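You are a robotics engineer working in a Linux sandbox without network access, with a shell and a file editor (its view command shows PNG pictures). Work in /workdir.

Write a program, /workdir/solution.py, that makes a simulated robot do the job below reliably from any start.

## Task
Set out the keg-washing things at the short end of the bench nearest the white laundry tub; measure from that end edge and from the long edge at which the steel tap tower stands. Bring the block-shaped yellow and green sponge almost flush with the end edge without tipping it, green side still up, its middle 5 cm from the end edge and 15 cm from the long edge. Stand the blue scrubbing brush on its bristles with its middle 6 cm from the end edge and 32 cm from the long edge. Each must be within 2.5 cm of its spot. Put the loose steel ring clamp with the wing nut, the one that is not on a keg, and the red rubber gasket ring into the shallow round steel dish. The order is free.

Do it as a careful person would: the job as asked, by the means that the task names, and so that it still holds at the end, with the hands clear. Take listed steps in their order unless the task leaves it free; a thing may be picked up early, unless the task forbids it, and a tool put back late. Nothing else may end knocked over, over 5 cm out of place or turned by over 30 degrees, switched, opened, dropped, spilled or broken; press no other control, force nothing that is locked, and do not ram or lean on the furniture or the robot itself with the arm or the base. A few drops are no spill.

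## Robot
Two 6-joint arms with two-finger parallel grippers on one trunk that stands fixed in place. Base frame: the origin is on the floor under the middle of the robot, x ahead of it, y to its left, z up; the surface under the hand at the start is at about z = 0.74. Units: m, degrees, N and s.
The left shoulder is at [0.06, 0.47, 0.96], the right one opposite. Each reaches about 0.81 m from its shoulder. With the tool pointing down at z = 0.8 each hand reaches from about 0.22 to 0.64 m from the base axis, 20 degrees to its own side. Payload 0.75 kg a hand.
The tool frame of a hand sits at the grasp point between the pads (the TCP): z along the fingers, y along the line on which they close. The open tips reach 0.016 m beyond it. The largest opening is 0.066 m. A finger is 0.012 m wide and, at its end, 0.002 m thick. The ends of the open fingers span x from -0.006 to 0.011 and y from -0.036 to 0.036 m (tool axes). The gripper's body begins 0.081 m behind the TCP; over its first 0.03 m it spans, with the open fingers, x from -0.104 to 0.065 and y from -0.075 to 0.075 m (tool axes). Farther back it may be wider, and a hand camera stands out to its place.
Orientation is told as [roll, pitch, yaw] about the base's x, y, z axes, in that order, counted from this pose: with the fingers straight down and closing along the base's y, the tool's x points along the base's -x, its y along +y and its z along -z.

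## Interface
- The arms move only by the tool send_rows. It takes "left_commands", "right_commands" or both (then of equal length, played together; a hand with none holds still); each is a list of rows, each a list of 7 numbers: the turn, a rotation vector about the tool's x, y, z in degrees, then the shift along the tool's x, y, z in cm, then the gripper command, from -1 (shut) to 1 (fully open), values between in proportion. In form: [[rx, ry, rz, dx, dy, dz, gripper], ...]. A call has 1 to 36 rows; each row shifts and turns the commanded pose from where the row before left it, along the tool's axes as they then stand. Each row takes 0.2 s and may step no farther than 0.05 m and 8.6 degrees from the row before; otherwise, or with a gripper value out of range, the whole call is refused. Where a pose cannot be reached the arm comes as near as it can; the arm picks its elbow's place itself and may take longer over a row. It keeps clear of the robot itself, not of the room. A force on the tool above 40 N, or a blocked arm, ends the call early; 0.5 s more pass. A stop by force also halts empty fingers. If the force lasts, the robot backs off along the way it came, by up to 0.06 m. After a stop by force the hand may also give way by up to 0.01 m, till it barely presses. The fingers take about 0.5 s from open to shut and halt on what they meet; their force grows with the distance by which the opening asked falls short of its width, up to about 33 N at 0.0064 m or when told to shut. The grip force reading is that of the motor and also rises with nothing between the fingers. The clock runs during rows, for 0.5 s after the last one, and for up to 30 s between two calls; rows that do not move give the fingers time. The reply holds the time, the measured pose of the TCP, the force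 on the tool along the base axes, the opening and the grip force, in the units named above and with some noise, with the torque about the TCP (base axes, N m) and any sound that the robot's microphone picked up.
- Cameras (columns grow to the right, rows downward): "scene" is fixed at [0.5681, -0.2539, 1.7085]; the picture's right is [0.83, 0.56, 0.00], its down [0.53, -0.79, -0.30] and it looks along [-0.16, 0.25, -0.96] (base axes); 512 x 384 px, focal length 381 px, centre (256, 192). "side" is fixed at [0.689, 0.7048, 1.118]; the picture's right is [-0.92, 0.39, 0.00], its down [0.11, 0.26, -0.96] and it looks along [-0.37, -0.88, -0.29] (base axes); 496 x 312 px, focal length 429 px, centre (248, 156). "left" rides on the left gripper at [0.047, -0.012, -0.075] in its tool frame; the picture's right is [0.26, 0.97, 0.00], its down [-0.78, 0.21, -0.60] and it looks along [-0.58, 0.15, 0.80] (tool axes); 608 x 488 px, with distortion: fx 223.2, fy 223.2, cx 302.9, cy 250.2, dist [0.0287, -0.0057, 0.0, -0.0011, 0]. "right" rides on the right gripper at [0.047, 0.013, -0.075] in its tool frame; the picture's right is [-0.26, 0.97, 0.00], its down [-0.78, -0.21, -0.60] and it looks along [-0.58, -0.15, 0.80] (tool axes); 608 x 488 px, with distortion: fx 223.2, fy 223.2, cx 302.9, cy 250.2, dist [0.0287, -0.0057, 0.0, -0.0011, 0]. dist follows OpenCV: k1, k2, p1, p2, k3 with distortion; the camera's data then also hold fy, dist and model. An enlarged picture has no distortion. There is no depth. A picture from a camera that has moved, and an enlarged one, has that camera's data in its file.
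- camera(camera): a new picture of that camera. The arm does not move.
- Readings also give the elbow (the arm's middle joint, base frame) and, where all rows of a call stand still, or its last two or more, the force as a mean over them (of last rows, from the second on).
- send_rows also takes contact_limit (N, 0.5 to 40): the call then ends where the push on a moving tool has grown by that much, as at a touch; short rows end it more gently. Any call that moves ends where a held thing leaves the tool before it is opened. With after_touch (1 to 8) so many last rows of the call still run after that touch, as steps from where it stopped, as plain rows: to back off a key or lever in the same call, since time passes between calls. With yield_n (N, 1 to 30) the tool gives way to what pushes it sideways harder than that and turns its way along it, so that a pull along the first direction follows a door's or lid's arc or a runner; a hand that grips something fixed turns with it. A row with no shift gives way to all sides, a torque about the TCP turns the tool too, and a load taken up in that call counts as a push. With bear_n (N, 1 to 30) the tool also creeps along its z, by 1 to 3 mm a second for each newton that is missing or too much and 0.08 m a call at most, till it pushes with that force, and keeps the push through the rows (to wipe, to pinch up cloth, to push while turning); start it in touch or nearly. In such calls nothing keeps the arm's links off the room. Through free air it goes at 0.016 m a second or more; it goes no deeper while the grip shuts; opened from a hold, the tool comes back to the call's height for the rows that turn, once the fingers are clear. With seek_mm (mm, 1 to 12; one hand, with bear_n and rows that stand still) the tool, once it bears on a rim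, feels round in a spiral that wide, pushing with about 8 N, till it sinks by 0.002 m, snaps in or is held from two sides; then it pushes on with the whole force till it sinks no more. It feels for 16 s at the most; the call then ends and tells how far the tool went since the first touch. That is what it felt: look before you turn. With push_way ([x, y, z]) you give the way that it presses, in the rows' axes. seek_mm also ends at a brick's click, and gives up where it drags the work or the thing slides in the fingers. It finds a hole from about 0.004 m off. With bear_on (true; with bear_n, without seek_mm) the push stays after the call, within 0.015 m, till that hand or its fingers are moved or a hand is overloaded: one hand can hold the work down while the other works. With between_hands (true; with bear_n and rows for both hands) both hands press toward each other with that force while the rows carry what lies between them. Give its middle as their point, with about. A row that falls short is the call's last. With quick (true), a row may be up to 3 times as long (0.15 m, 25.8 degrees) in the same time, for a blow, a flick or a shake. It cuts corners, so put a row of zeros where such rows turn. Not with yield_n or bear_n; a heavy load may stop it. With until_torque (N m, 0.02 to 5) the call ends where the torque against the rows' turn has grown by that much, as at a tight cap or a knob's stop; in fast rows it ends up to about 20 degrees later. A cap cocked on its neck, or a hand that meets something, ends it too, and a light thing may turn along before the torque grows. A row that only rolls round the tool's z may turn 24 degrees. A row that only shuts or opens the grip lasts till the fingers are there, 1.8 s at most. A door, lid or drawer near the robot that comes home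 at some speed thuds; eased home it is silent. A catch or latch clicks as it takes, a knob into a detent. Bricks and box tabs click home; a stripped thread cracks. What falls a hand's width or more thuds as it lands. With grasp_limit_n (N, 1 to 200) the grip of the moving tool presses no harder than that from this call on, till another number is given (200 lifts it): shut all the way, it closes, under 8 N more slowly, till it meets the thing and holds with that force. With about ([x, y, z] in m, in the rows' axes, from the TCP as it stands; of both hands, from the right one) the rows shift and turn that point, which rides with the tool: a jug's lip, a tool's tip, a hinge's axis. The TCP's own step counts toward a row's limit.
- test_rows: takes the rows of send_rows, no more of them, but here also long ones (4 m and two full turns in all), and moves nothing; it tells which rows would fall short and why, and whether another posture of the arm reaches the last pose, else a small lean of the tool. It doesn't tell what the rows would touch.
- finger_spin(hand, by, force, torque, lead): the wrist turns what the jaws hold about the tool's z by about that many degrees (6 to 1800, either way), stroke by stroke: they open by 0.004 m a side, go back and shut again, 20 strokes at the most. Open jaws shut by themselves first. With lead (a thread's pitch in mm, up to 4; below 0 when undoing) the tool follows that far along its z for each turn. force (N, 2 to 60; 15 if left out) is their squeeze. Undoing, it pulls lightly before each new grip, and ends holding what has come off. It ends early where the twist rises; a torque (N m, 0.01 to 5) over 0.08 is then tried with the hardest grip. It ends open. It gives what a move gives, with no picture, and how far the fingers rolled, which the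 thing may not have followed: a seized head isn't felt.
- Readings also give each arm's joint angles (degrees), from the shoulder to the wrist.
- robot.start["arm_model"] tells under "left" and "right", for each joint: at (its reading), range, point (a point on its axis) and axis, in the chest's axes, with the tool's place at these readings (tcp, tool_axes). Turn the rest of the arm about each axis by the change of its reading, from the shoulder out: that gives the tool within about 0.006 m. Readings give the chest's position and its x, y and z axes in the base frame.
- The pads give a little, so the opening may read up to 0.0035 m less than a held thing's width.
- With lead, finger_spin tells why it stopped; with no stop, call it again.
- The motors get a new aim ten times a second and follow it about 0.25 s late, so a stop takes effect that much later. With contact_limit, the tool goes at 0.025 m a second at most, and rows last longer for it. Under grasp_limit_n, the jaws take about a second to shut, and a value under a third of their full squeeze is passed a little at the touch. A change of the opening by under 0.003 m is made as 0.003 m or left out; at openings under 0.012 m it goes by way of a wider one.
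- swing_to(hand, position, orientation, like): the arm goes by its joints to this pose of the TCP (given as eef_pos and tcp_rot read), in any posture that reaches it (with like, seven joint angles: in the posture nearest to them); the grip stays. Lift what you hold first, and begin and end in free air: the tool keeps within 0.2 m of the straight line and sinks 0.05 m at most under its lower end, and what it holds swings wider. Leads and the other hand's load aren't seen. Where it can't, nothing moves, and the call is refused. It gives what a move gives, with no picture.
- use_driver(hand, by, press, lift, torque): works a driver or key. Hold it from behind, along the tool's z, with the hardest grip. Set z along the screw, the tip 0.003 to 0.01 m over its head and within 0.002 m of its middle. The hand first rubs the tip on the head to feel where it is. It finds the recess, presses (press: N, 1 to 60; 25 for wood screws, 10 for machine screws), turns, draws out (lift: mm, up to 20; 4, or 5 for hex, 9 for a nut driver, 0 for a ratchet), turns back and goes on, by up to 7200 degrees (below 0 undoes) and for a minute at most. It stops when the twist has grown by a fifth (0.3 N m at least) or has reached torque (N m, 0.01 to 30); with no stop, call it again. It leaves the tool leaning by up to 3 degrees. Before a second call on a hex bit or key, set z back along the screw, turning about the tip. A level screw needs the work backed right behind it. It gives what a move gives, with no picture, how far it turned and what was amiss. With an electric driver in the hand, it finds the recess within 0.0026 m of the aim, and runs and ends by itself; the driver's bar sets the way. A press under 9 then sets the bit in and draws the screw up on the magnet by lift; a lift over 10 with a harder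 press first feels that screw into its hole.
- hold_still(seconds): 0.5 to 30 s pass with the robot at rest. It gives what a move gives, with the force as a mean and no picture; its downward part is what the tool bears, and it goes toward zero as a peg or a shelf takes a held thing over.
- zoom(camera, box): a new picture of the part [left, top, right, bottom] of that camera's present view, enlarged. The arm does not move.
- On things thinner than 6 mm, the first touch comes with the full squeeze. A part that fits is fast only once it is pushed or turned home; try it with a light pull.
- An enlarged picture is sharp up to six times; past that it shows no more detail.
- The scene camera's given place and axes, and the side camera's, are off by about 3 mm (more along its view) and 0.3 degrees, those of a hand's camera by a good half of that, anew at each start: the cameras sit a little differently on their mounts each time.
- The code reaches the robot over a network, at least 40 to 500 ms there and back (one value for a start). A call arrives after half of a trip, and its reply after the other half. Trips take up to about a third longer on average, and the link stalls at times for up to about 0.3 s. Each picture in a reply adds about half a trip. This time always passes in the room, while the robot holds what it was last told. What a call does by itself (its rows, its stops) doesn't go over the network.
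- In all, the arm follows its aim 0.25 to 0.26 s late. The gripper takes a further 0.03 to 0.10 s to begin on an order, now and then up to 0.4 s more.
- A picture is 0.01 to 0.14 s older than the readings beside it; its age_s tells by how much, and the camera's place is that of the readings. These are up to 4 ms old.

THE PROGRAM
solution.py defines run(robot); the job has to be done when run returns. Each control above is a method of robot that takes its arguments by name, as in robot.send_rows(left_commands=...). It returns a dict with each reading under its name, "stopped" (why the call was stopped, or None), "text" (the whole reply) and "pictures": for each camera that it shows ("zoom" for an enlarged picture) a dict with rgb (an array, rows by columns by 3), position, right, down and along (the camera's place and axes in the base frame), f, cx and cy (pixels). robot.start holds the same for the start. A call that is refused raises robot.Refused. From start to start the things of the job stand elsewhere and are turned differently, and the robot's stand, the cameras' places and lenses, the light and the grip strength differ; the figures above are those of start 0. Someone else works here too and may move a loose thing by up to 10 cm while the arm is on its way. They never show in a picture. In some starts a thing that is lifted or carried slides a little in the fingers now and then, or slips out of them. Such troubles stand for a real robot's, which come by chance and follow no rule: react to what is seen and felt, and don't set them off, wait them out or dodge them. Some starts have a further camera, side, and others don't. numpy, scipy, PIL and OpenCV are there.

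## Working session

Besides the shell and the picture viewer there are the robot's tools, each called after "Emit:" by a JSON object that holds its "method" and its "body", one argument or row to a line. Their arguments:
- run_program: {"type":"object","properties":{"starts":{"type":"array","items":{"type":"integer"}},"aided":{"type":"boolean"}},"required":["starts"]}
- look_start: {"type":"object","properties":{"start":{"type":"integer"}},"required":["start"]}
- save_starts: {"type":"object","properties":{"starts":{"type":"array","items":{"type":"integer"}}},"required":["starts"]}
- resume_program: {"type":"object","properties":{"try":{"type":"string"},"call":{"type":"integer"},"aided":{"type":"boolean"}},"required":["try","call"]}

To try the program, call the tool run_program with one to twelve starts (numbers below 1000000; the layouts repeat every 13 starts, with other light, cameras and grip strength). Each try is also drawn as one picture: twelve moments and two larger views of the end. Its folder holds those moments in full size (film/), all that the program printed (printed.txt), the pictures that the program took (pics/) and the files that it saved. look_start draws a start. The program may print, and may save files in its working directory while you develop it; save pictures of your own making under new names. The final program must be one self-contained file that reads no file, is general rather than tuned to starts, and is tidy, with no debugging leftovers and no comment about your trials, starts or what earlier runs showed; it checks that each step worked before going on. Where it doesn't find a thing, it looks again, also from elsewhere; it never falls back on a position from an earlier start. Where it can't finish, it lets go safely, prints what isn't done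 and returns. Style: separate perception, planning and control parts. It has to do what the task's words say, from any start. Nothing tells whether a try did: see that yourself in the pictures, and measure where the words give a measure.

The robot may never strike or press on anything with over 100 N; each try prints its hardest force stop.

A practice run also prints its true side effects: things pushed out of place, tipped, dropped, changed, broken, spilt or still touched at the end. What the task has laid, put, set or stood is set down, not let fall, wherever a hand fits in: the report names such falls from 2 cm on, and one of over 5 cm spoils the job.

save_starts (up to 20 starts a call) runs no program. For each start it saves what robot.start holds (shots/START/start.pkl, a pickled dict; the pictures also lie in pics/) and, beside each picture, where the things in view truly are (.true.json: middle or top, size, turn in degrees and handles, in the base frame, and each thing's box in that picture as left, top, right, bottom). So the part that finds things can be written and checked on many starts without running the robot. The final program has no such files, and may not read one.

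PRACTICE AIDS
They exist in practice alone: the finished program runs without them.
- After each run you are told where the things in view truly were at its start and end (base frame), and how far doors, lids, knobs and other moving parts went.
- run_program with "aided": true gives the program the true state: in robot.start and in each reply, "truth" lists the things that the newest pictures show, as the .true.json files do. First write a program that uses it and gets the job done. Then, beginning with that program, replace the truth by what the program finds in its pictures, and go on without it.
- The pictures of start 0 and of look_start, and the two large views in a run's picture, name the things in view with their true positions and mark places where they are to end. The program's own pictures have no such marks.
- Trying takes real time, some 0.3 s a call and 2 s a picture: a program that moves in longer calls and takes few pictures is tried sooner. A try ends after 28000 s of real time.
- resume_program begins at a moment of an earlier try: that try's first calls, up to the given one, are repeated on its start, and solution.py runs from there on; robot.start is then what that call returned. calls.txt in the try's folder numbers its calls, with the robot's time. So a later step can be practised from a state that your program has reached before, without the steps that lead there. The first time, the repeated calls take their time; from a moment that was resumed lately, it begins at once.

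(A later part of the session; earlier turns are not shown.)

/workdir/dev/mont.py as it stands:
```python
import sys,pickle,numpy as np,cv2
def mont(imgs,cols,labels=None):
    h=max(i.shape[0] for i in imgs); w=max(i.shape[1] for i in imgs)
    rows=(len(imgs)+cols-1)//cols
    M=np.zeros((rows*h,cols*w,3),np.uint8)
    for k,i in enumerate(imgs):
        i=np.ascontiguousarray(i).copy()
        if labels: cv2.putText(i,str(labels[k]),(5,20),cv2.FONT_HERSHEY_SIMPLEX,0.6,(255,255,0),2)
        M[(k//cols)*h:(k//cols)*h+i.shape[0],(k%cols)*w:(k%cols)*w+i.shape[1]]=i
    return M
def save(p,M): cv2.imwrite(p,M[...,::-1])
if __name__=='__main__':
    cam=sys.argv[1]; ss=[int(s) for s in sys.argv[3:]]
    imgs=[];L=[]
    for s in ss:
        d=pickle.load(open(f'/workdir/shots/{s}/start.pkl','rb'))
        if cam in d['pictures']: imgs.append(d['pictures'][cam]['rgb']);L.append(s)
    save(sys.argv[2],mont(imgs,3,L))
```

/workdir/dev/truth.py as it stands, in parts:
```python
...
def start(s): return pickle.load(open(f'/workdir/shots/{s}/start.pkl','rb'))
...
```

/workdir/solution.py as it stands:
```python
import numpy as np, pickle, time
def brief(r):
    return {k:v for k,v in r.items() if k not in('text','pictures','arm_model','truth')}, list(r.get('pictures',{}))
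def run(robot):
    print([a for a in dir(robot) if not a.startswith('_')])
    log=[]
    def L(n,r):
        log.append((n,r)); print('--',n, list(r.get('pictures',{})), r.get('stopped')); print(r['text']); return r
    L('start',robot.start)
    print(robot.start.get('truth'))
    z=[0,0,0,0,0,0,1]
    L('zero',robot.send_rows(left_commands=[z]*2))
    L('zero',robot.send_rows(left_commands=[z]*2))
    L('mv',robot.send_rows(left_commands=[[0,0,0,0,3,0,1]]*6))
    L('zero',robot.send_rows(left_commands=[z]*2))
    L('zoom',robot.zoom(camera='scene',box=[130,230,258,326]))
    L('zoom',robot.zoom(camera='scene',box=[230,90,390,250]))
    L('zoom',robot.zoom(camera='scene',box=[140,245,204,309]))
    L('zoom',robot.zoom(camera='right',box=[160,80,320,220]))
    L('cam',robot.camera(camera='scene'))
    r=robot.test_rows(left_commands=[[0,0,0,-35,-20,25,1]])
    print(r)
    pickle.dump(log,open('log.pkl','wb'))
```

Emit:
{"method": "run_program", "body": {
  "starts": [0],
  "aided": true
}}

```text
start 0: the program ran to its end; ended at 8 s after 10 calls; force stops 0; side effects: none; picture: runs/002_start0/film.png
truly, at the start (base frame, m): sponge middle [0.38, 0.103, 0.756]; bench top [0.55, -0.515, 0.74], turned 90.0 degrees; scrubbing brush middle [0.598, 0.057, 0.782], turned -180.0 degrees; spare clamp middle [0.35, -0.29, 0.749], turned 163.0 degrees; steel parts dish middle [0.626, -0.151, 0.76], turned -105.0 degrees; red spare gasket middle [0.438, -0.214, 0.742], turned 58.0 degrees; small keg clamp jaw middle [0.433, -0.449, 1.057], turned to -0.2 degrees (shut 0.0, open 115.0); spare clamp swing bolt middle [0.302, -0.298, 0.75], turned to 0.1 degrees (shut 0.0, open 95.0); small keg gas post middle [0.416, -0.462, 1.081], turned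 to 0.0 degrees (shut 0.0, open 180.0); small keg clamp wing nut middle [0.481, -0.441, 1.057], turned to 4.7 degrees (shut 0.0, open 2520.0); spare clamp jaw middle [0.342, -0.327, 0.749], turned to -0.1 degrees (shut 0.0, open 115.0); spare clamp wing nut middle [0.293, -0.327, 0.75], turned to 46.0 degrees (shut 0.0, open 2520.0); small keg cap middle [0.43, -0.471, 0.983], turned 90.0 degrees; small keg clamp middle [0.43, -0.487, 1.057], turned -8.0 degrees; small keg middle [0.43, -0.47, 0.898], turned 90.0 degrees; small keg beer post middle [0.455, -0.498, 1.194], turned to 0.0 degrees (shut 0.0, open 180.0)
truly, at the end (base frame, m): sponge middle [0.38, 0.103, 0.756]; bench top [0.55, -0.515, 0.74], turned 90.0 degrees; scrubbing brush middle [0.598, 0.057, 0.782], turned -180.0 degrees; spare clamp middle [0.35, -0.29, 0.749], turned 163.0 degrees; steel parts dish middle [0.626, -0.151, 0.76], turned -105.0 degrees; red spare gasket middle [0.438, -0.214, 0.742], turned 58.0 degrees; small keg clamp jaw middle [0.433, -0.449, 1.057], turned to -0.2 degrees (shut 0.0, open 115.0); spare clamp swing bolt middle [0.302, -0.298, 0.75], turned to 0.1 degrees (shut 0.0, open 95.0); small keg gas post middle [0.416, -0.462, 1.081], turned to 0.0 degrees (shut 0.0, open 180.0); small keg clamp wing nut middle [0.481, -0.441, 1.057], turned to 4.7 degrees (shut 0.0, open 2520.0); spare clamp washer middle [0.298, -0.309, 0.75], slid to 0.0002 (shut 0.0, open 0.01); spare clamp jaw middle [0.342, -0.327, 0.749], turned to -0.1 degrees (shut 0.0, open 115.0); spare clamp wing nut middle [0.293, -0.327, 0.75], turned to 46.0 degrees (shut 0.0, open 2520.0); small keg cap middle [0.43, -0.471, 0.983], turned 90.0 degrees; small keg clamp middle [0.43, -0.487, 1.057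], turned -8.0 degrees; small keg middle [0.43, -0.47, 0.898], turned 90.0 degrees
truly, parts that move: small keg clamp jaw turns from 0 (shut) to 115 (open) degrees: -0.2 at the start, -0.2 to -0.2 on the way, -0.2 at the end; spare clamp swing bolt turns from 0 (shut) to 95 (open) degrees: 0.1 at the start, 0.1 to 0.1 on the way, 0.1 at the end; small keg gas post turns from 0 (shut) to 180 (open) degrees: 0 at the start, 0 to 0 on the way, 0 at the end; small keg clamp wing nut turns from 0 (shut) to 2520 (open) degrees: 4.7 at the start, 4.7 to 4.7 on the way, 4.7 at the end; spare clamp jaw turns from 0 (shut) to 115 (open) degrees: -0.1 at the start, -0.1 to -0.1 on the way, -0.1 at the end; spare clamp wing nut turns from 0 (shut) to 2520 (open) degrees: 46 at the start, 46 to 46 on the way, 46 at the end; small keg beer post turns from 0 (shut) to 180 (open) degrees: 0 at the start, 0 to 0 on the way, 0 at the end; spare clamp washer slides from 0 (shut) to 10 (open) mm: 0.2 at the start, 0.2 to 0.2 on the way, 0.2 at the end
ilt': 0, 'foot_top_z': [0.74, 0.824], 'handles': [[0.608, 0.057, 0.815]]}, {'name': 'spare clamp', 'centre': [0.35, -0.29, 0.749], 'size': [0.108, 0.045, 0.017], 'yaw': 163.0, 'tilt': 1, 'foot_top_z': [0.74, 0.759]}, {'name': 'steel parts dish', 'centre': [0.626, -0.151, 0.76], 'size': [0.152, 0.152, 0.04], 'yaw': -105.0, 'tilt': 0, 'foot_top_z': [0.74, 0.78]}, {'name': 'red spare gasket', 'centre': [0.438, -0.214, 0.742], 'size': [0.063, 0.06, 0.005], 'yaw': 58.0, 'tilt': 0, 'foot_top_z': [0.74, 0.745]}, {'name': 'small keg clamp jaw', 'centre': [0.433, -0.449, 1.057], 'handles': [[0.475, -0.464, 1.057]], 'moves': 'turns', 'axis': [0.0, 0.0, 1.0], 'pivot': [0.385, -0.464, 1.057], 'now': -0.2, 'shut_open': [0.0, 115.0]}, {'name': 'spare clamp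 swing bolt', 'centre': [0.302, -0.298, 0.75], 'handles': [[0.293, -0.327, 0.75]], 'moves': 'turns', 'axis': [-0.01, -0.01, -1.0], 'pivot': [0.307, -0.281, 0.75], 'now': 0.1, 'shut_open': [0.0, 95.0]}, {'name': 'small keg gas post', 'centre': [0.416, -0.462, 1.081], 'moves': 'turns', 'axis': [0.0, 0.0, 1.0], 'pivot': [0.416, -0.462, 1.066], 'now': 0.0, 'shut_open': [0.0, 180.0]}, {'name': 'small keg clamp wing nut', 'centre': [0.481, -0.441, 1.057], 'handles': [[0.481, -0.436, 1.057]], 'moves': 'turns', 'axis': [0.14, 0.99, 0.0], 'pivot': [0.478, -0.46, 1.057], 'now': 4.7, 'shut_open': [0.0, 2520.0]}, {'name': 'spare clamp washer', 'centre': [0.298, -0.309, 0.75], 'moves': 'slides', 'axis': [-0.29, -0.96, 0.01], 'now': 0.0002, 'shut_open': [0.0, 0.01]}, {'name': 'spare clamp jaw', 'centre': [0.342, -0.327, 0.749], 'handles': [[0.302, -0.305, 0.75]], 'moves': 'turns', 'axis': [0.01, 0.01, 1.0], 'pivot': [0.391, -0.319, 0.749], 'now': -0.1, 'shut_open': [0.0, 115.0]}, {'name': 'spare clamp wing nut', 'centre': [0.293, -0.327, 0.75], 'handles': [[0.291, -0.332, 0.75]], 'moves': 'turns', 'axis': [-0.29, -0.96, 0.01], 'pivot': [0.299, -0.309, 0.75], 'now': 46.0, 'shut_open': [0.0, 2520.0]}, {'name': 'small keg cap', 'centre': [0.43, -0.471, 0.983], 'size': [0.066, 0.064, 0.403], 'yaw': 90.0, 'tilt': 0, 'foot_top_z': [0.782, 1.185], 'handles': [[0.444, -0.483, 1.13]]}, {'name': 'small keg clamp', 'centre': [0.43, -0.487, 1.057], 'size': [0.108, 0.045, 0.017], 'yaw': -8.0, 'tilt': 0, 'foot_top_z': [1.049, 1.066]}, {'name': 'small keg', 'centre': [0.43, -0.47, 0.898], 'size': [0.235, 0.235, 0.316], 'yaw': 90.0, 'tilt': 0, 'foot_top_z': [0.74, 1.056], 'handles': [[0.325, -0.463, 1.03], [0.535, -0.477, 1.03]]}], 'pictures': {}}
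```

Emit:
{"method": "look_start", "body": {
  "start": 9
}}

```text
clock: 0.0
left_eef_pos: [0.3311, 0.1254, 1.0338]
left_tcp_rot: [0.6, 0.4, -0.1]
left_ft_force: [0.5, 0.6, -0.8]
left_wrist_torque: [0.02, -0.03, -0.01]
left_width: 0.0659
left_grip_force: 0.0
left_joint angles: [51.8, 16.3, 0.0, 73.3, 0.0, 91.2, 51.7]
left_elbow: [0.147, 0.359, 1.2309]
right_eef_pos: [0.3611, -0.2108, 1.0011]
right_tcp_rot: [-0.5, 0.4, 0.1]
right_ft_force: [-0.3, -1.8, -0.1]
right_wrist_torque: [0.03, -0.03, 0.02]
right_width: 0.0659
right_grip_force: 0.0
right_joint angles: [40.8, 8.5, 0.0, 90.5, 0.0, 81.7, 40.6]
right_elbow: [0.138, -0.403, 1.248]
chest position: [0.0001, 0.0001, 0.96]
chest axes: [[1.0, 0.0, 0.0], [0.0, 1.0, 0.0], [0.0, 0.0, 1.0]]
pictures: runs/003_start9/pics/000_scene.png, runs/003_start9/pics/000_right.png, runs/003_start9/pics/000_left.png, runs/003_start9/pics/000_side.png
```

```bash
cd /workdir; ls -R runs/002_start0; grep -v "^\[{" runs/002_start0/printed.txt | grep -v "^right_\|^chest" | cut -c1-600 | head -120; cat runs/002_start0/calls.txt
```

```text
runs/002_start0:
calls.txt
film
film.png
log.pkl
pics
printed.txt
solution.py

runs/002_start0/film:
00_0s.png
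01_0s.png
02_5s.png
03_5s.png
04_5s.png
05_5s.png
06_7s.png
07_7s.png
08_7s.png
09_7s.png
10_8s.png
11_8s.png

runs/002_start0/pics:
000_left.json
000_left.png
000_right.json
000_right.png
000_scene.json
000_scene.png
000_side.json
000_side.png
006_zoom.json
006_zoom.png
007_zoom.json
007_zoom.png
008_zoom.json
008_zoom.png
009_zoom.json
009_zoom.png
010_scene.json
010_scene.png
['Refused', 'start']
-- start ['scene', 'right', 'left', 'side'] None
clock: 0.0
left_eef_pos: [0.2764, 0.0885, 1.0823]
left_tcp_rot: [0.6, 0.4, -0.1]
left_ft_force: [0.5, 0.4, 0.1]
left_wrist_torque: [0.01, 0.0, 0.01]
left_width: 0.0661
left_grip_force: 0.1
left_joint angles: [60.4, 17.2, 0.0, 62.7, 0.1, 100.8, 60.3]
left_elbow: [0.132, 0.3431, 1.2289]
-- zero [] None
clock: 1.1
left_eef_pos: [0.2762, 0.0889, 1.0824]
left_tcp_rot: [0.7, 0.4, -0.1]
left_ft_force: [-4.6, 9.4, -7.6]
left_mean force: [-4.55, 8.55, -6.95]
left_wrist_torque: [-0.4, -0.16, -0.05]
left_width: 0.0661
left_grip_force: 0.0
left_joint angles: [60.4, 17.2, 0.0, 62.6, 0.1, 101.0, 60.3]
left_elbow: [0.132, 0.3431, 1.2289]
left joints allow a turn about the tool's z of: [230.0, -110.0]
-- zero [] None
clock: 2.2
left_eef_pos: [0.2762, 0.0888, 1.0826]
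left_tcp_rot: [0.7, 0.4, -0.1]
left_ft_force: [-3.8, 8.6, -6.7]
left_mean force: [-4.56, 8.72, -6.86]
left_wrist_torque: [-0.39, -0.14, -0.06]
left_width: 0.0661
left_grip_force: 0.1
left_joint angles: [60.4, 17.2, 0.0, 62.6, 0.1, 101.0, 60.3]
left_elbow: [0.132, 0.3431, 1.2289]
left joints allow a turn about the tool's z of: [230.0, -110.0]
-- mv [] None
clock: 4.2
left_eef_pos: [0.276, 0.2675, 1.0806]
left_tcp_rot: [0.9, 0.9, -0.1]
left_ft_force: [8.3, -7.7, 6.8]
left_wrist_torque: [0.26, 0.19, 0.01]
left_width: 0.0661
left_grip_force: 0.0
left_joint angles: [43.2, -11.1, 0.0, 98.3, 0.0, 94.1, 43.0]
left_elbow: [0.061, 0.4691, 1.266]
left joints allow a turn about the tool's z of: [210.0, -130.0]
-- zero [] None
clock: 5.3
left_eef_pos: [0.2758, 0.2689, 1.0805]
left_tcp_rot: [0.9, 0.9, 0.0]
left_ft_force: [6.6, -8.2, 5.3]
left_mean force: [7.13, -8.39, 5.34]
left_wrist_torque: [0.2, 0.14, 0.04]
left_width: 0.0661
left_grip_force: 0.0
left_joint angles: [43.0, -11.2, 0.0, 98.5, 0.0, 94.1, 42.9]
left_elbow: [0.06, 0.4699, 1.2662]
left joints allow a turn about the tool's z of: [210.0, -130.0]
-- zoom ['zoom'] None
4.00 times; it has an f, cx and cy of its own
-- zoom ['zoom'] None
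2.40 times; it has an f, cx and cy of its own
-- zoom ['zoom'] None
6.00 times; it has an f, cx and cy of its own
-- zoom ['zoom'] None
3.53 times; it has an f, cx and cy of its own
-- cam ['scene'] None
taken
{'stopped': None, 'text': 'left hand would fall short: row 1 (row 1: the arm is stretched; short by 0.124 m and 0.0 degrees; no clear posture reaches the last pose from here)', 'left hand would fall short': 'row 1 (row 1: the arm is stretched; short by 0.124 m and 0.0 degrees; no clear posture reaches the last pose from here)', 'truth': [{'name': 'sponge', 'centre': [0.38, 0.103, 0.756], 'corners': [[0.335, 0.133, 0.769], [0.335, 0.073, 0.743], [0.425, 0.073, 0.743], [0.425, 0.133, 0.743]], 'top_z': 0.772}, {'name': 'bench', 'top': [0.55, -0.515, 0.74], 'size': [1.46, 0.52], 'yaw': 90.0}, {'na
1 1.1 s send_rows
2 2.2 s send_rows
3 4.2 s send_rows
4 5.3 s send_rows
5 5.6 s zoom
6 5.9 s zoom
7 6.3 s zoom
8 6.7 s zoom
9 7.0 s camera
10 7.4 s test_rows
```

View /workdir/runs/002_start0/film.png

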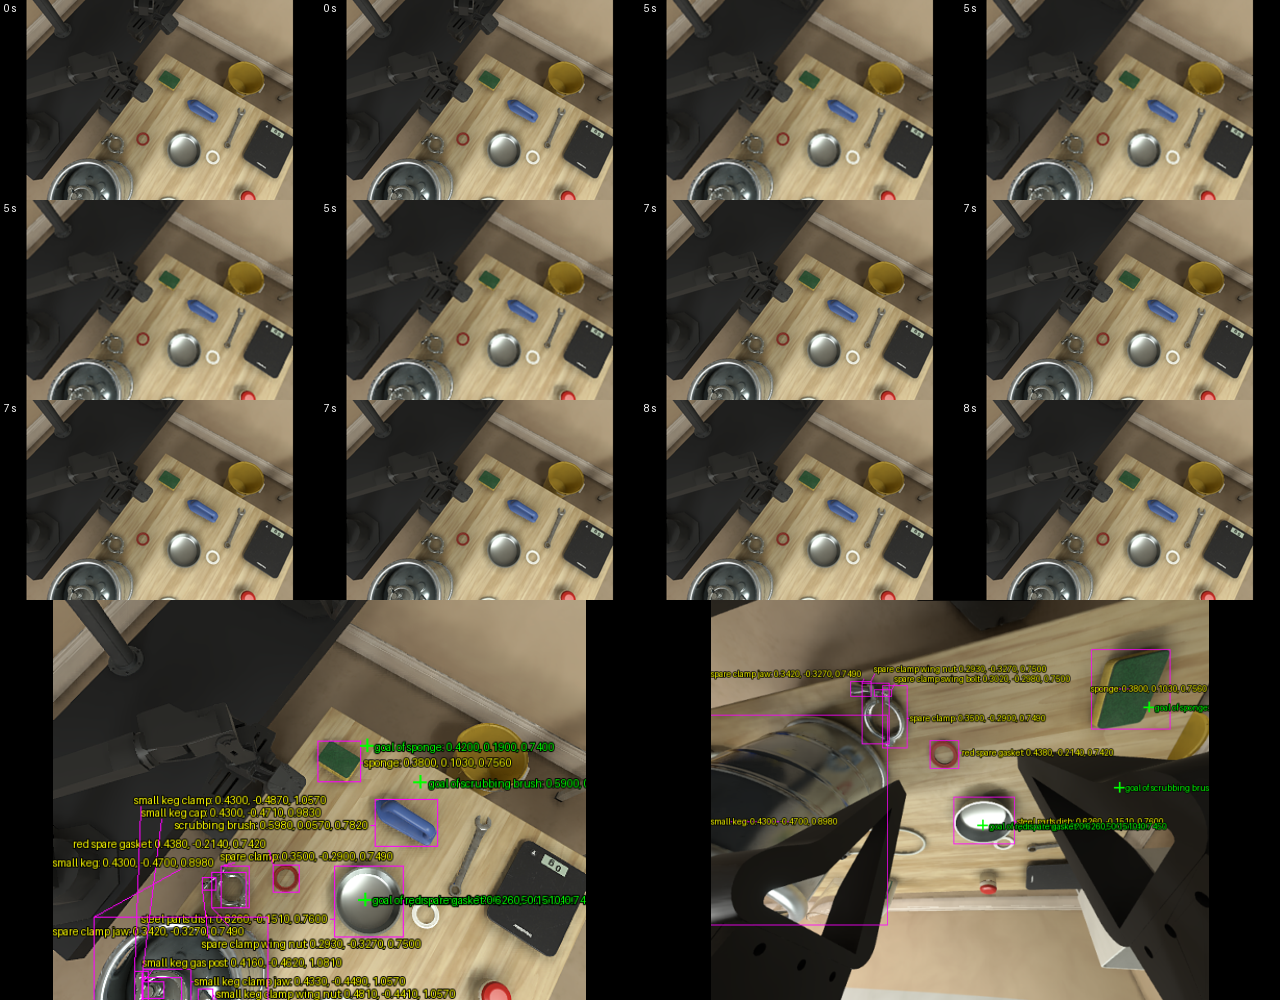

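View /workdir/runs/003_start9/pics/000_scene.png

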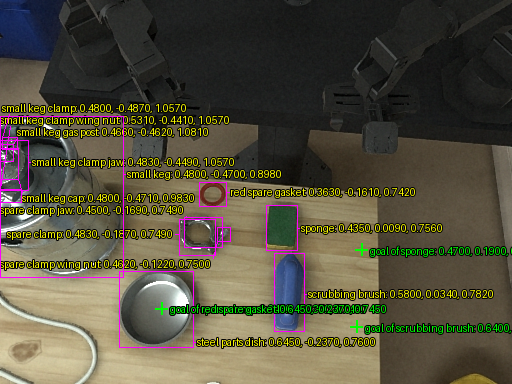

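```bash
cd /workdir; python3 -c "
import cv2,sys; sys.path.insert(0,'dev')
from mont import *
I=[cv2.imread(f'runs/002_start0/pics/00{k}_zoom.png')[...,::-1] for k in (6,7,8,9)]
print([i.shape for i in I]); save('/tmp/a.png',mont(I,2))"; cat runs/002_start0/pics/00[689]_zoom.json
```

```text
[(384, 512, 3), (384, 512, 3), (384, 512, 3), (486, 608, 3)]
{"position": [0.5681, -0.2539, 1.7085], "right": [0.83, 0.5578, 0.0], "down": [0.5329, -0.7929, -0.2956], "along": [-0.1649, 0.2453, -0.9553], "f": 1525.4, "cx": 504.0, "cy": -152.0, "age_s": 0.072}{"position": [0.5681, -0.2539, 1.7085], "right": [0.83, 0.5578, 0.0], "down": [0.5329, -0.7929, -0.2956], "along": [-0.1649, 0.2453, -0.9553], "f": 2288.2, "cx": 760.0, "cy": -318.0, "age_s": 0.086}{"position": [0.2791, -0.1247, 1.1217], "right": [0.2548, 0.967, -0.0115], "down": [0.7836, -0.1995, 0.5885], "along": [0.5667, -0.159, -0.8084], "f": 786.8, "cx": 522.5, "cy": 591.3, "age_s": 0.037}
```

View /tmp/a.png

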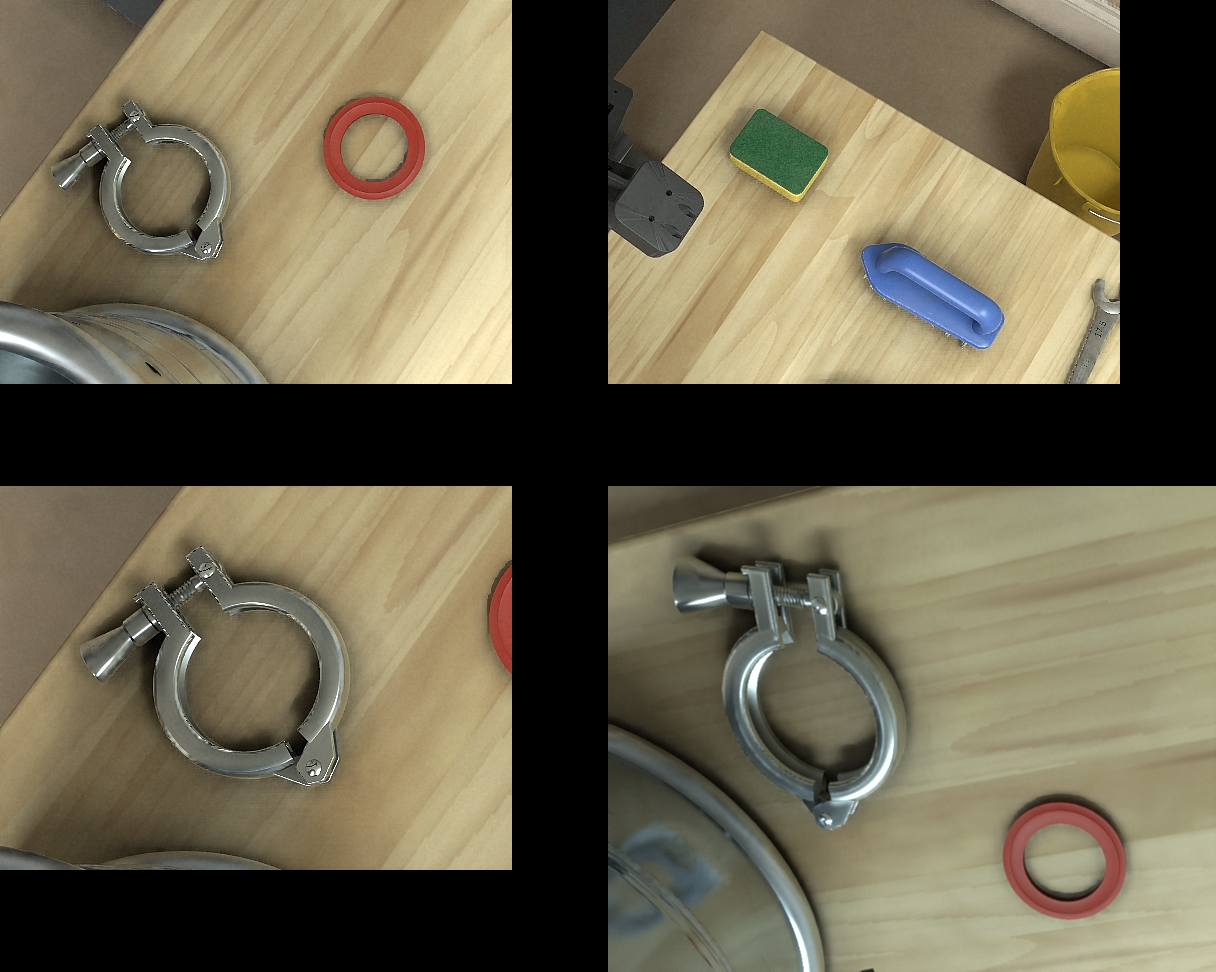

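```bash
cd /workdir; cat > dev/geo.py <<'E'
import numpy as np,cv2
def project(p,P):
    P=np.asarray(P,float); d=P-p['position']
    x=d@p['right'];y=d@p['down'];z=d@p['along']
    z=np.where(z>1e-3,z,np.nan)
    x=x/z;y=y/z
    if p.get('dist') is not None:
        k1,k2,p1,p2,k3=p['dist'];r2=x*x+y*y
        r2=np.where(r2<4,r2,np.nan)
        s=1+k1*r2+k2*r2*r2+k3*r2**3
        x,y=x*s+2*p1*x*y+p2*(r2+2*x*x),y*s+p1*(r2+2*y*y)+2*p2*x*y
    return np.stack([p['f']*x+p['cx'],p.get('fy',p['f'])*y+p['cy']],-1)
def ortho(p,x0,x1,y0,y1,res,z=0.74):
    X,Y=np.meshgrid(np.arange(x0,x1,res),np.arange(y0,y1,res),indexing='ij')
    uv=np.nan_to_num(project(p,np.stack([X,Y,np.full_like(X,z)],-1)),nan=-10).astype(np.float32)-0.5
    return cv2.remap(p['rgb'],uv[...,0],uv[...,1],cv2.INTER_LINEAR)
def grid(I,x0,x1,y0,y1,res,st=0.1):
    I=I.copy()
    for x in np.arange(np.ceil(x0/st)*st,x1,st):
        r=int(round((x-x0)/res)); I[min(r,len(I)-1),::3]=(0,255,255); cv2.putText(I,f'{x:.2f}',(0,r),0,0.35,(0,255,255))
    for y in np.arange(np.ceil(y0/st)*st,y1,st):
        c=int(round((y-y0)/res)); I[::3,min(c,I.shape[1]-1)]=(0,255,255); cv2.putText(I,f'{y:.2f}',(c,10),0,0.35,(0,255,255))
    return I
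E
python3 -c "
import sys; sys.path.insert(0,'dev')
from geo import *; from mont import *; from truth import *
I=[]
for s,z in ((10,0.833),(17,0.833),(0,0.74),(17,0.74)):
    p=start(s)['pictures']['scene']; b=(-0.3,1.1,-0.9,0.8,0.0025)
    I.append(grid(ortho(p,*b,z=z),*b))
save('/tmp/a.png',mont(I,2))"
```

```text
(no output)
```

View /tmp/a.png

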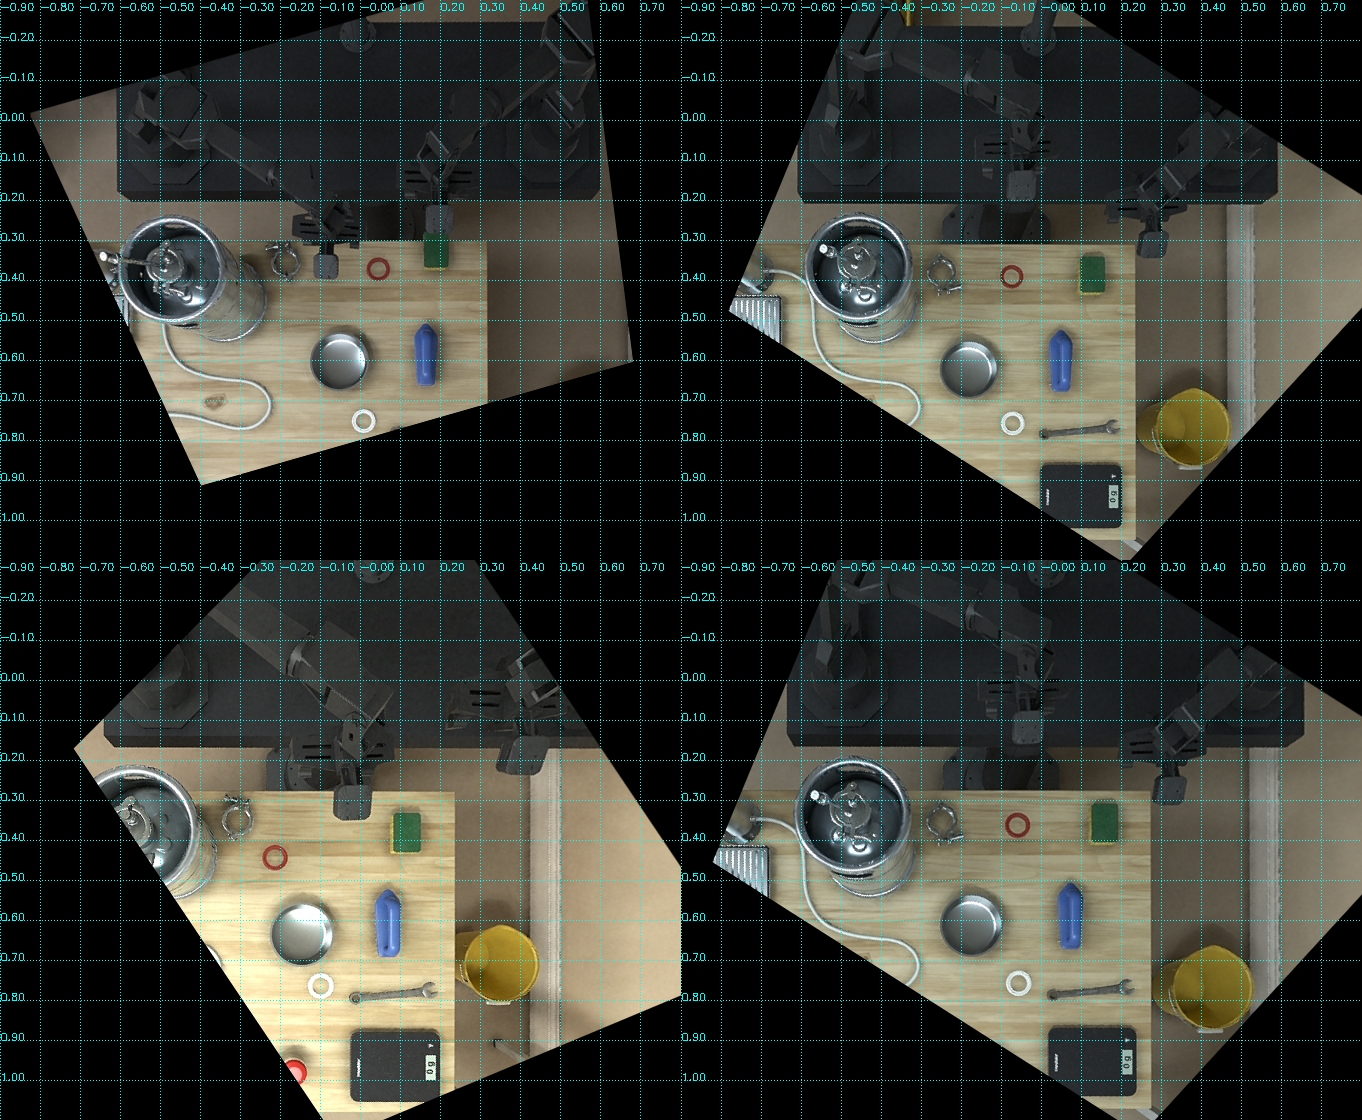

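```bash
cd /workdir; cat > dev/exp_base.py <<'E'
import numpy as np, pickle, time, cv2
from scipy.spatial.transform import Rotation as Rot
DOWN=np.diag([-1.,1.,-1.])
def rpy(a): return Rot.from_euler('xyz',a,degrees=True).as_matrix()@DOWN
def tool(yaw,lean,roll=0):
    return Rot.from_euler('ZXY',[yaw,roll,-lean],degrees=True).as_matrix()@DOWN
LOG=[]
class Hand:
    def __init__(s,robot,side):
        s.robot=robot;s.side=side;s.grip=1.0;s.read(robot.start);s.cp=s.p.copy();s.cR=s.R.copy()
    def read(s,r):
        s.p=np.array(r[s.side+'_eef_pos']);s.R=rpy(r[s.side+'_tcp_rot']);s.last=r
    def rows(s,p,R,step=0.03,turn=6,hold=1):
        rv=Rot.from_matrix(s.cR.T@R).as_rotvec(degrees=True);d=np.array(p)-s.cp
        n=max(1,int(np.ceil(max(np.linalg.norm(d)/step,np.linalg.norm(rv)/turn))))
        out=[]
        for k in range(n):
            out.append([*(rv/n),*(100*s.cR.T@d/n),s.grip]);s.cR=s.cR@Rot.from_rotvec(rv/n,degrees=True).as_matrix()
        s.cp=np.array(p,float)
        return [[float(v) for v in r] for r in out]+[[0,0,0,0,0,0,s.grip]]*hold
    def go(s,p,R,tag='',step=0.03,turn=6,hold=1,**kw):
        rows=s.rows(p,R,step,turn,hold)
        for i in range(0,len(rows),36):
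            r=s.robot.send_rows(**{s.side+'_commands':rows[i:i+36]},**kw); s.read(r)
        e=Rot.from_matrix(s.R@s.cR.T).as_rotvec(degrees=True)
        print(f"{s.side[0]} {tag:8s} t={r['clock']:.1f} cmd={s.cp.round(4)} err={(1000*(s.p-s.cp)).round(1)} rot={e.round(1)} F={r[s.side+'_ft_force']} w={r[s.side+'_width']} {r['stopped'] or ''}")
        LOG.append((tag,s.side,s.cp.copy(),s.cR.copy(),r))
        return r
    def pic(s,tag=''):
        r=s.robot.camera(camera=s.side); LOG.append(('pic '+tag,s.side,s.cp.copy(),s.cR.copy(),r)); return r
def proj(p,P):
    d=np.array(P)-p['position']; z=d@p['along']
    return np.stack([p['f']*(d@p['right'])/z+p['cx'],p['f']*(d@p['down'])/z+p['cy']],-1)
def zoom_at(robot,P,half,tag=''):
    p=robot.start['pictures']['scene']; u,v=proj(p,P); h=half*p['f']/np.linalg.norm(np.array(P)-p['position'])
    w=h*4/3; u=np.clip(u,w,512-w); v=np.clip(v,h,384-h)
    r=robot.zoom(camera='scene',box=[float(u-w),float(v-h),float(u+w),float(v+h)]); LOG.append(('zoom '+tag,'scene',None,None,r)); return r
E
cat dev/exp_base.py - > solution.py <<'E'
def run(robot):
    T={t['name']:t for t in robot.start['truth']}
    LOG.append(('start',None,None,None,robot.start))
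    L=Hand(robot,'left');R=Hand(robot,'right')
    try:
        L.go([0.25,0.45,1.05],tool(0,0),'park')
        R.go([0.17,-0.17,1.05],tool(0,0),'park')
        r=robot.camera(camera='scene');LOG.append(('scene','scene',None,None,r)); print(list(r))
        T.update({t['name']:t for t in r['truth']})
        for x in (0.38,0.62):
            for y in (-0.15,0.14): zoom_at(robot,[x,y,0.74],0.2,'tile')
        s=np.array(T['sponge']['centre']); b=np.array(T['scrubbing brush']['centre']); g=np.array(T['red spare gasket']['centre']); d=np.array(T['steel parts dish']['centre'])
        L.go([s[0],s[1],0.95],tool(0,0),'above'); L.pic('sponge')
        L.go([s[0],s[1],0.86],tool(0,0),'above'); L.pic('sponge')
        L.go([s[0],s[1],0.82],tool(0,0),'hover'); L.pic('sponge')
        for dy in (0.001,0.002,0.003,0.005,0.003,0.002,0.001,0,-0.002,-0.004):
            L.go([s[0],s[1]+dy,0.82],tool(0,0),'nudge')
        L.pic('sponge')
        L.go([s[0],s[1],0.92],tool(0,0),'up')
        L.go([b[0],b[1],0.92],tool(0,32,-18),'above'); L.pic('brush')
        L.go([b[0],b[1],0.87],tool(0,32,-18),'hover'); L.pic('brush')
        L.go([b[0],b[1],0.92],tool(0,32,-18),'above')
        L.go([0.25,0.45,1.05],tool(0,0),'park')
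        R.go([0.30,-0.12,1.0],tool(0,0),'via')
        R.go([g[0],g[1],0.9],tool(40,25),'above'); R.pic('gasket')
        R.go([g[0],g[1],0.79],tool(40,25),'hover'); R.pic('gasket')
        for z in np.arange(0.77,0.735,-0.005):
            R.go([g[0],g[1],z],tool(40,25),'down') if z>0.7699 else None
        R.grip=-0.5
        R.go([g[0],g[1],0.77],tool(40,25),'narrow',hold=3)
        for z in np.arange(0.765,0.735,-0.004):
            R.go([g[0],g[1],z],tool(40,25),'down')
        R.pic('touch')
        R.go([g[0],g[1],0.78],tool(40,25),'up')
        r=R.go([g[0],g[1],0.735],tool(40,25),'contact',contact_limit=4); print(r['text'])
        R.go([g[0],g[1],0.735],tool(40,25),'still')
        R.go([g[0],g[1],0.83],tool(40,25),'up')
        R.go([d[0]-0.05,d[1]+0.03,0.85],tool(45,30),'dish'); R.pic('dish')
    finally:
        pickle.dump(LOG,open('log.pkl','wb'))
E
```

```text
(no output)
```

Emit:
{"method": "run_program", "body": {
  "starts": [12],
  "aided": true
}}

```text
start 12: the program ran to its end; ended at 66 s after 53 calls; force stops 0; side effects: none; picture: runs/004_start12/film.png
truly, at the start (base frame, m): sponge middle [0.345, 0.092, 0.756]; bench top [0.55, -0.465, 0.74], turned 90.0 degrees; scrubbing brush middle [0.602, 0.058, 0.782], turned -180.0 degrees; spare clamp middle [0.4, -0.184, 0.749], turned -158.0 degrees; steel parts dish middle [0.625, -0.148, 0.76], turned -87.0 degrees; red spare gasket middle [0.445, -0.046, 0.742], turned 140.0 degrees; spare clamp swing bolt middle [0.368, -0.221, 0.75], turned to 0.1 degrees (shut 0.0, open 95.0); spare clamp jaw middle [0.417, -0.218, 0.749], turned to -0.1 degrees (shut 0.0, open 115.0); spare clamp wing nut middle [0.38, -0.249, 0.75], turned to 46.1 degrees (shut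 0.0, open 2520.0); small keg clamp jaw middle [0.433, -0.399, 1.057], turned to -0.2 degrees (shut 0.0, open 115.0); small keg clamp wing nut middle [0.481, -0.391, 1.057], turned to 4.7 degrees (shut 0.0, open 2520.0); small keg gas post middle [0.416, -0.412, 1.081], turned to 0.0 degrees (shut 0.0, open 180.0); small keg cap middle [0.43, -0.421, 0.983], turned 90.0 degrees; small keg clamp middle [0.43, -0.437, 1.057], turned -8.0 degrees; small keg middle [0.43, -0.42, 0.898], turned 90.0 degrees
truly, at the end (base frame, m): sponge middle [0.345, 0.092, 0.756]; bench top [0.55, -0.465, 0.74], turned 90.0 degrees; scrubbing brush middle [0.513, 0.068, 0.782], turned 180.0 degrees; spare clamp middle [0.4, -0.184, 0.749], turned -158.0 degrees; steel parts dish middle [0.625, -0.148, 0.76], turned -87.0 degrees; red spare gasket middle [0.445, -0.045, 0.742], turned 139.0 degrees; spare clamp jaw middle [0.417, -0.218, 0.749], turned to -0.1 degrees (shut 0.0, open 115.0); white spare gasket middle [0.755, -0.05, 0.742], turned 90.0 degrees; spare clamp wing nut middle [0.38, -0.249, 0.75], turned to 46.1 degrees (shut 0.0, open 2520.0); small keg middle [0.43, -0.42, 0.898], turned 90.0 degrees; small keg clamp wing nut middle [0.481, -0.391, 1.057], turned to 4.7 degrees (shut 0.0, open 2520.0); spanner middle [0.775, 0.13, 0.745], turned 96.0 degrees; small keg clamp jaw middle [0.433, -0.399, 1.057], turned to -0.2 degrees (shut 0.0, open 115.0); small keg cap middle [0.43, -0.421, 0.983], turned 90.0 degrees; small keg gas post middle [0.416, -0.412, 1.081], turned to 0.0 degrees (shut 0.0, open 180.0); dial middle [0.95, -0.12, 0.788], turned to 0.0 degrees (shut 0.0, open 355.0)
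truly, parts that move: spare clamp swing bolt turns from 0 (shut) to 95 (open) degrees: 0.1 at the start, 0.1 to 0.1 on the way, 0.1 at the end; spare clamp jaw turns from 0 (shut) to 115 (open) degrees: -0.1 at the start, -0.1 to -0.1 on the way, -0.1 at the end; spare clamp wing nut turns from 0 (shut) to 2520 (open) degrees: 46.1 at the start, 46.1 to 46.1 on the way, 46.1 at the end; small keg clamp jaw turns from 0 (shut) to 115 (open) degrees: -0.2 at the start, -0.2 to -0.2 on the way, -0.2 at the end; small keg clamp wing nut turns from 0 (shut) to 2520 (open) degrees: 4.7 at the start, 4.7 to 4.7 on the way, 4.7 at the end; small keg gas post turns from 0 (shut) to 180 (open) degrees: 0 at the start, 0 to 0 on the way, 0 at the end; kitchen scale tare button slides from 0 (shut) to 2 (open) mm: -0 at the start, -0 to -0 on the way, -0 at the end; dial turns from 0 (shut) to 355 (open) degrees: 0 at the start, 0 to 0 on the way, 0 at the end
[1.2, 0.4, 4.8] w=0.0169 
r down     t=50.9 cmd=[ 0.445 -0.046  0.761] err=[2.  3.1 7.2] rot=[ 0.3 -0.4  0.1] F=[0.5, 0.5, 4.8] w=0.0169 
r down     t=52.1 cmd=[ 0.445 -0.046  0.757] err=[1.8 2.9 8.1] rot=[ 0.3 -0.4  0.1] F=[-1.0, -0.3, 5.3] w=0.0169 
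r down     t=53.2 cmd=[ 0.445 -0.046  0.753] err=[1.6 2.4 7.8] rot=[ 0.3 -0.3  0.1] F=[-1.4, -1.1, 5.9] w=0.0169 
r down     t=54.3 cmd=[ 0.445 -0.046  0.749] err=[ 1.8  3.  10.2] rot=[ 0.4 -0.5  0.1] F=[-4.9, -6.1, 9.3] w=0.0169 
r down     t=55.5 cmd=[ 0.445 -0.046  0.745] err=[ 2.5  3.7 14.2] rot=[ 0.6 -0.6  0.1] F=[-7.2, -6.9, 10.3] w=0.0169 
r down     t=56.6 cmd=[ 0.445 -0.046  0.741] err=[ 3.1  4.7 17.8] rot=[ 0.8 -0.9  0. ] F=[-10.0, -13.2, 16.0] w=0.0168 
r down     t=57.7 cmd=[ 0.445 -0.046  0.737] err=[ 3.2  4.9 21.7] rot=[ 0.9 -0.9  0.1] F=[-15.5, -16.8, 22.4] w=0.0166 
r up       t=59.4 cmd=[ 0.445 -0.046  0.78 ] err=[ -1.5  -2.1 -14.7] rot=[-1.1  0.9 -0.1] F=[11.2, 13.5, -9.4] w=0.0169 
r contact  t=61.1 cmd=[ 0.445 -0.046  0.735] err=[ 1.1  1.7 32.1] rot=[ 0.1 -0.   0. ] F=[2.1, 4.7, -2.1] w=0.0169 stopped in row 1 (right hand): the force on the tool changed by as much as was asked; the commanded pose now lies on the row's line, as far along as the tool got
clock: 61.1
left_eef_pos: [0.249, 0.4504, 1.048]
left_tcp_rot: [-0.9, -0.4, 0.2]
left_ft_force: [0.1, -0.6, 2.9]
left_wrist_torque: [0.07, 0.34, 0.02]
left_width: 0.066
left_grip_force: 0.0
left_joint angles: [5.0, -32.6, 0.0, 122.0, 0.9, 90.2, 5.2]
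left_elbow: [-0.0509, 0.4799, 1.245]
right_eef_pos: [0.4461, -0.0443, 0.7671]
right_tcp_rot: [0.1, -25.1, 40.0]
right_ft_force: [2.1, 4.7, -2.1]
right_wrist_torque: [0.23, -0.24, 0.08]
right_width: 0.0169
right_grip_force: 0.0
right_joint angles: [49.1, 44.7, 0.0, 82.9, -8.2, 27.8, 15.5]
right_elbow: [0.2258, -0.2781, 1.1308]
right joints allow a turn about the tool's z of: [160.0, -190.0]
chest position: [0.0001, 0.0001, 0.9599]
chest axes: [[1.0, 0.0, 0.0], [0.0, 1.0, 0.0], [0.0, 0.0, 1.0]]
stopped in row 1 (right hand): the force on the tool changed by as much as was asked; the commanded pose now lies on the row's line, as far along as the tool got
r still    t=62.2 cmd=[ 0.445 -0.046  0.735] err=[ 0.9  1.4 31.9] rot=[ 0.1 -0.   0. ] F=[6.0, 7.6, -1.5] w=0.0169 
r up       t=63.9 cmd=[ 0.445 -0.046  0.83 ] err=[-3.3 -3.9 12.7] rot=[-1.5  1.4 -0.1] F=[-1.8, -1.9, -8.6] w=0.0169 
r dish     t=65.8 cmd=[ 0.575 -0.118  0.85 ] err=[-2.3  0.9 35.6] rot=[0.2 0.2 0.2] F=[-20.8, -10.7, -1.1] w=0.0169
```

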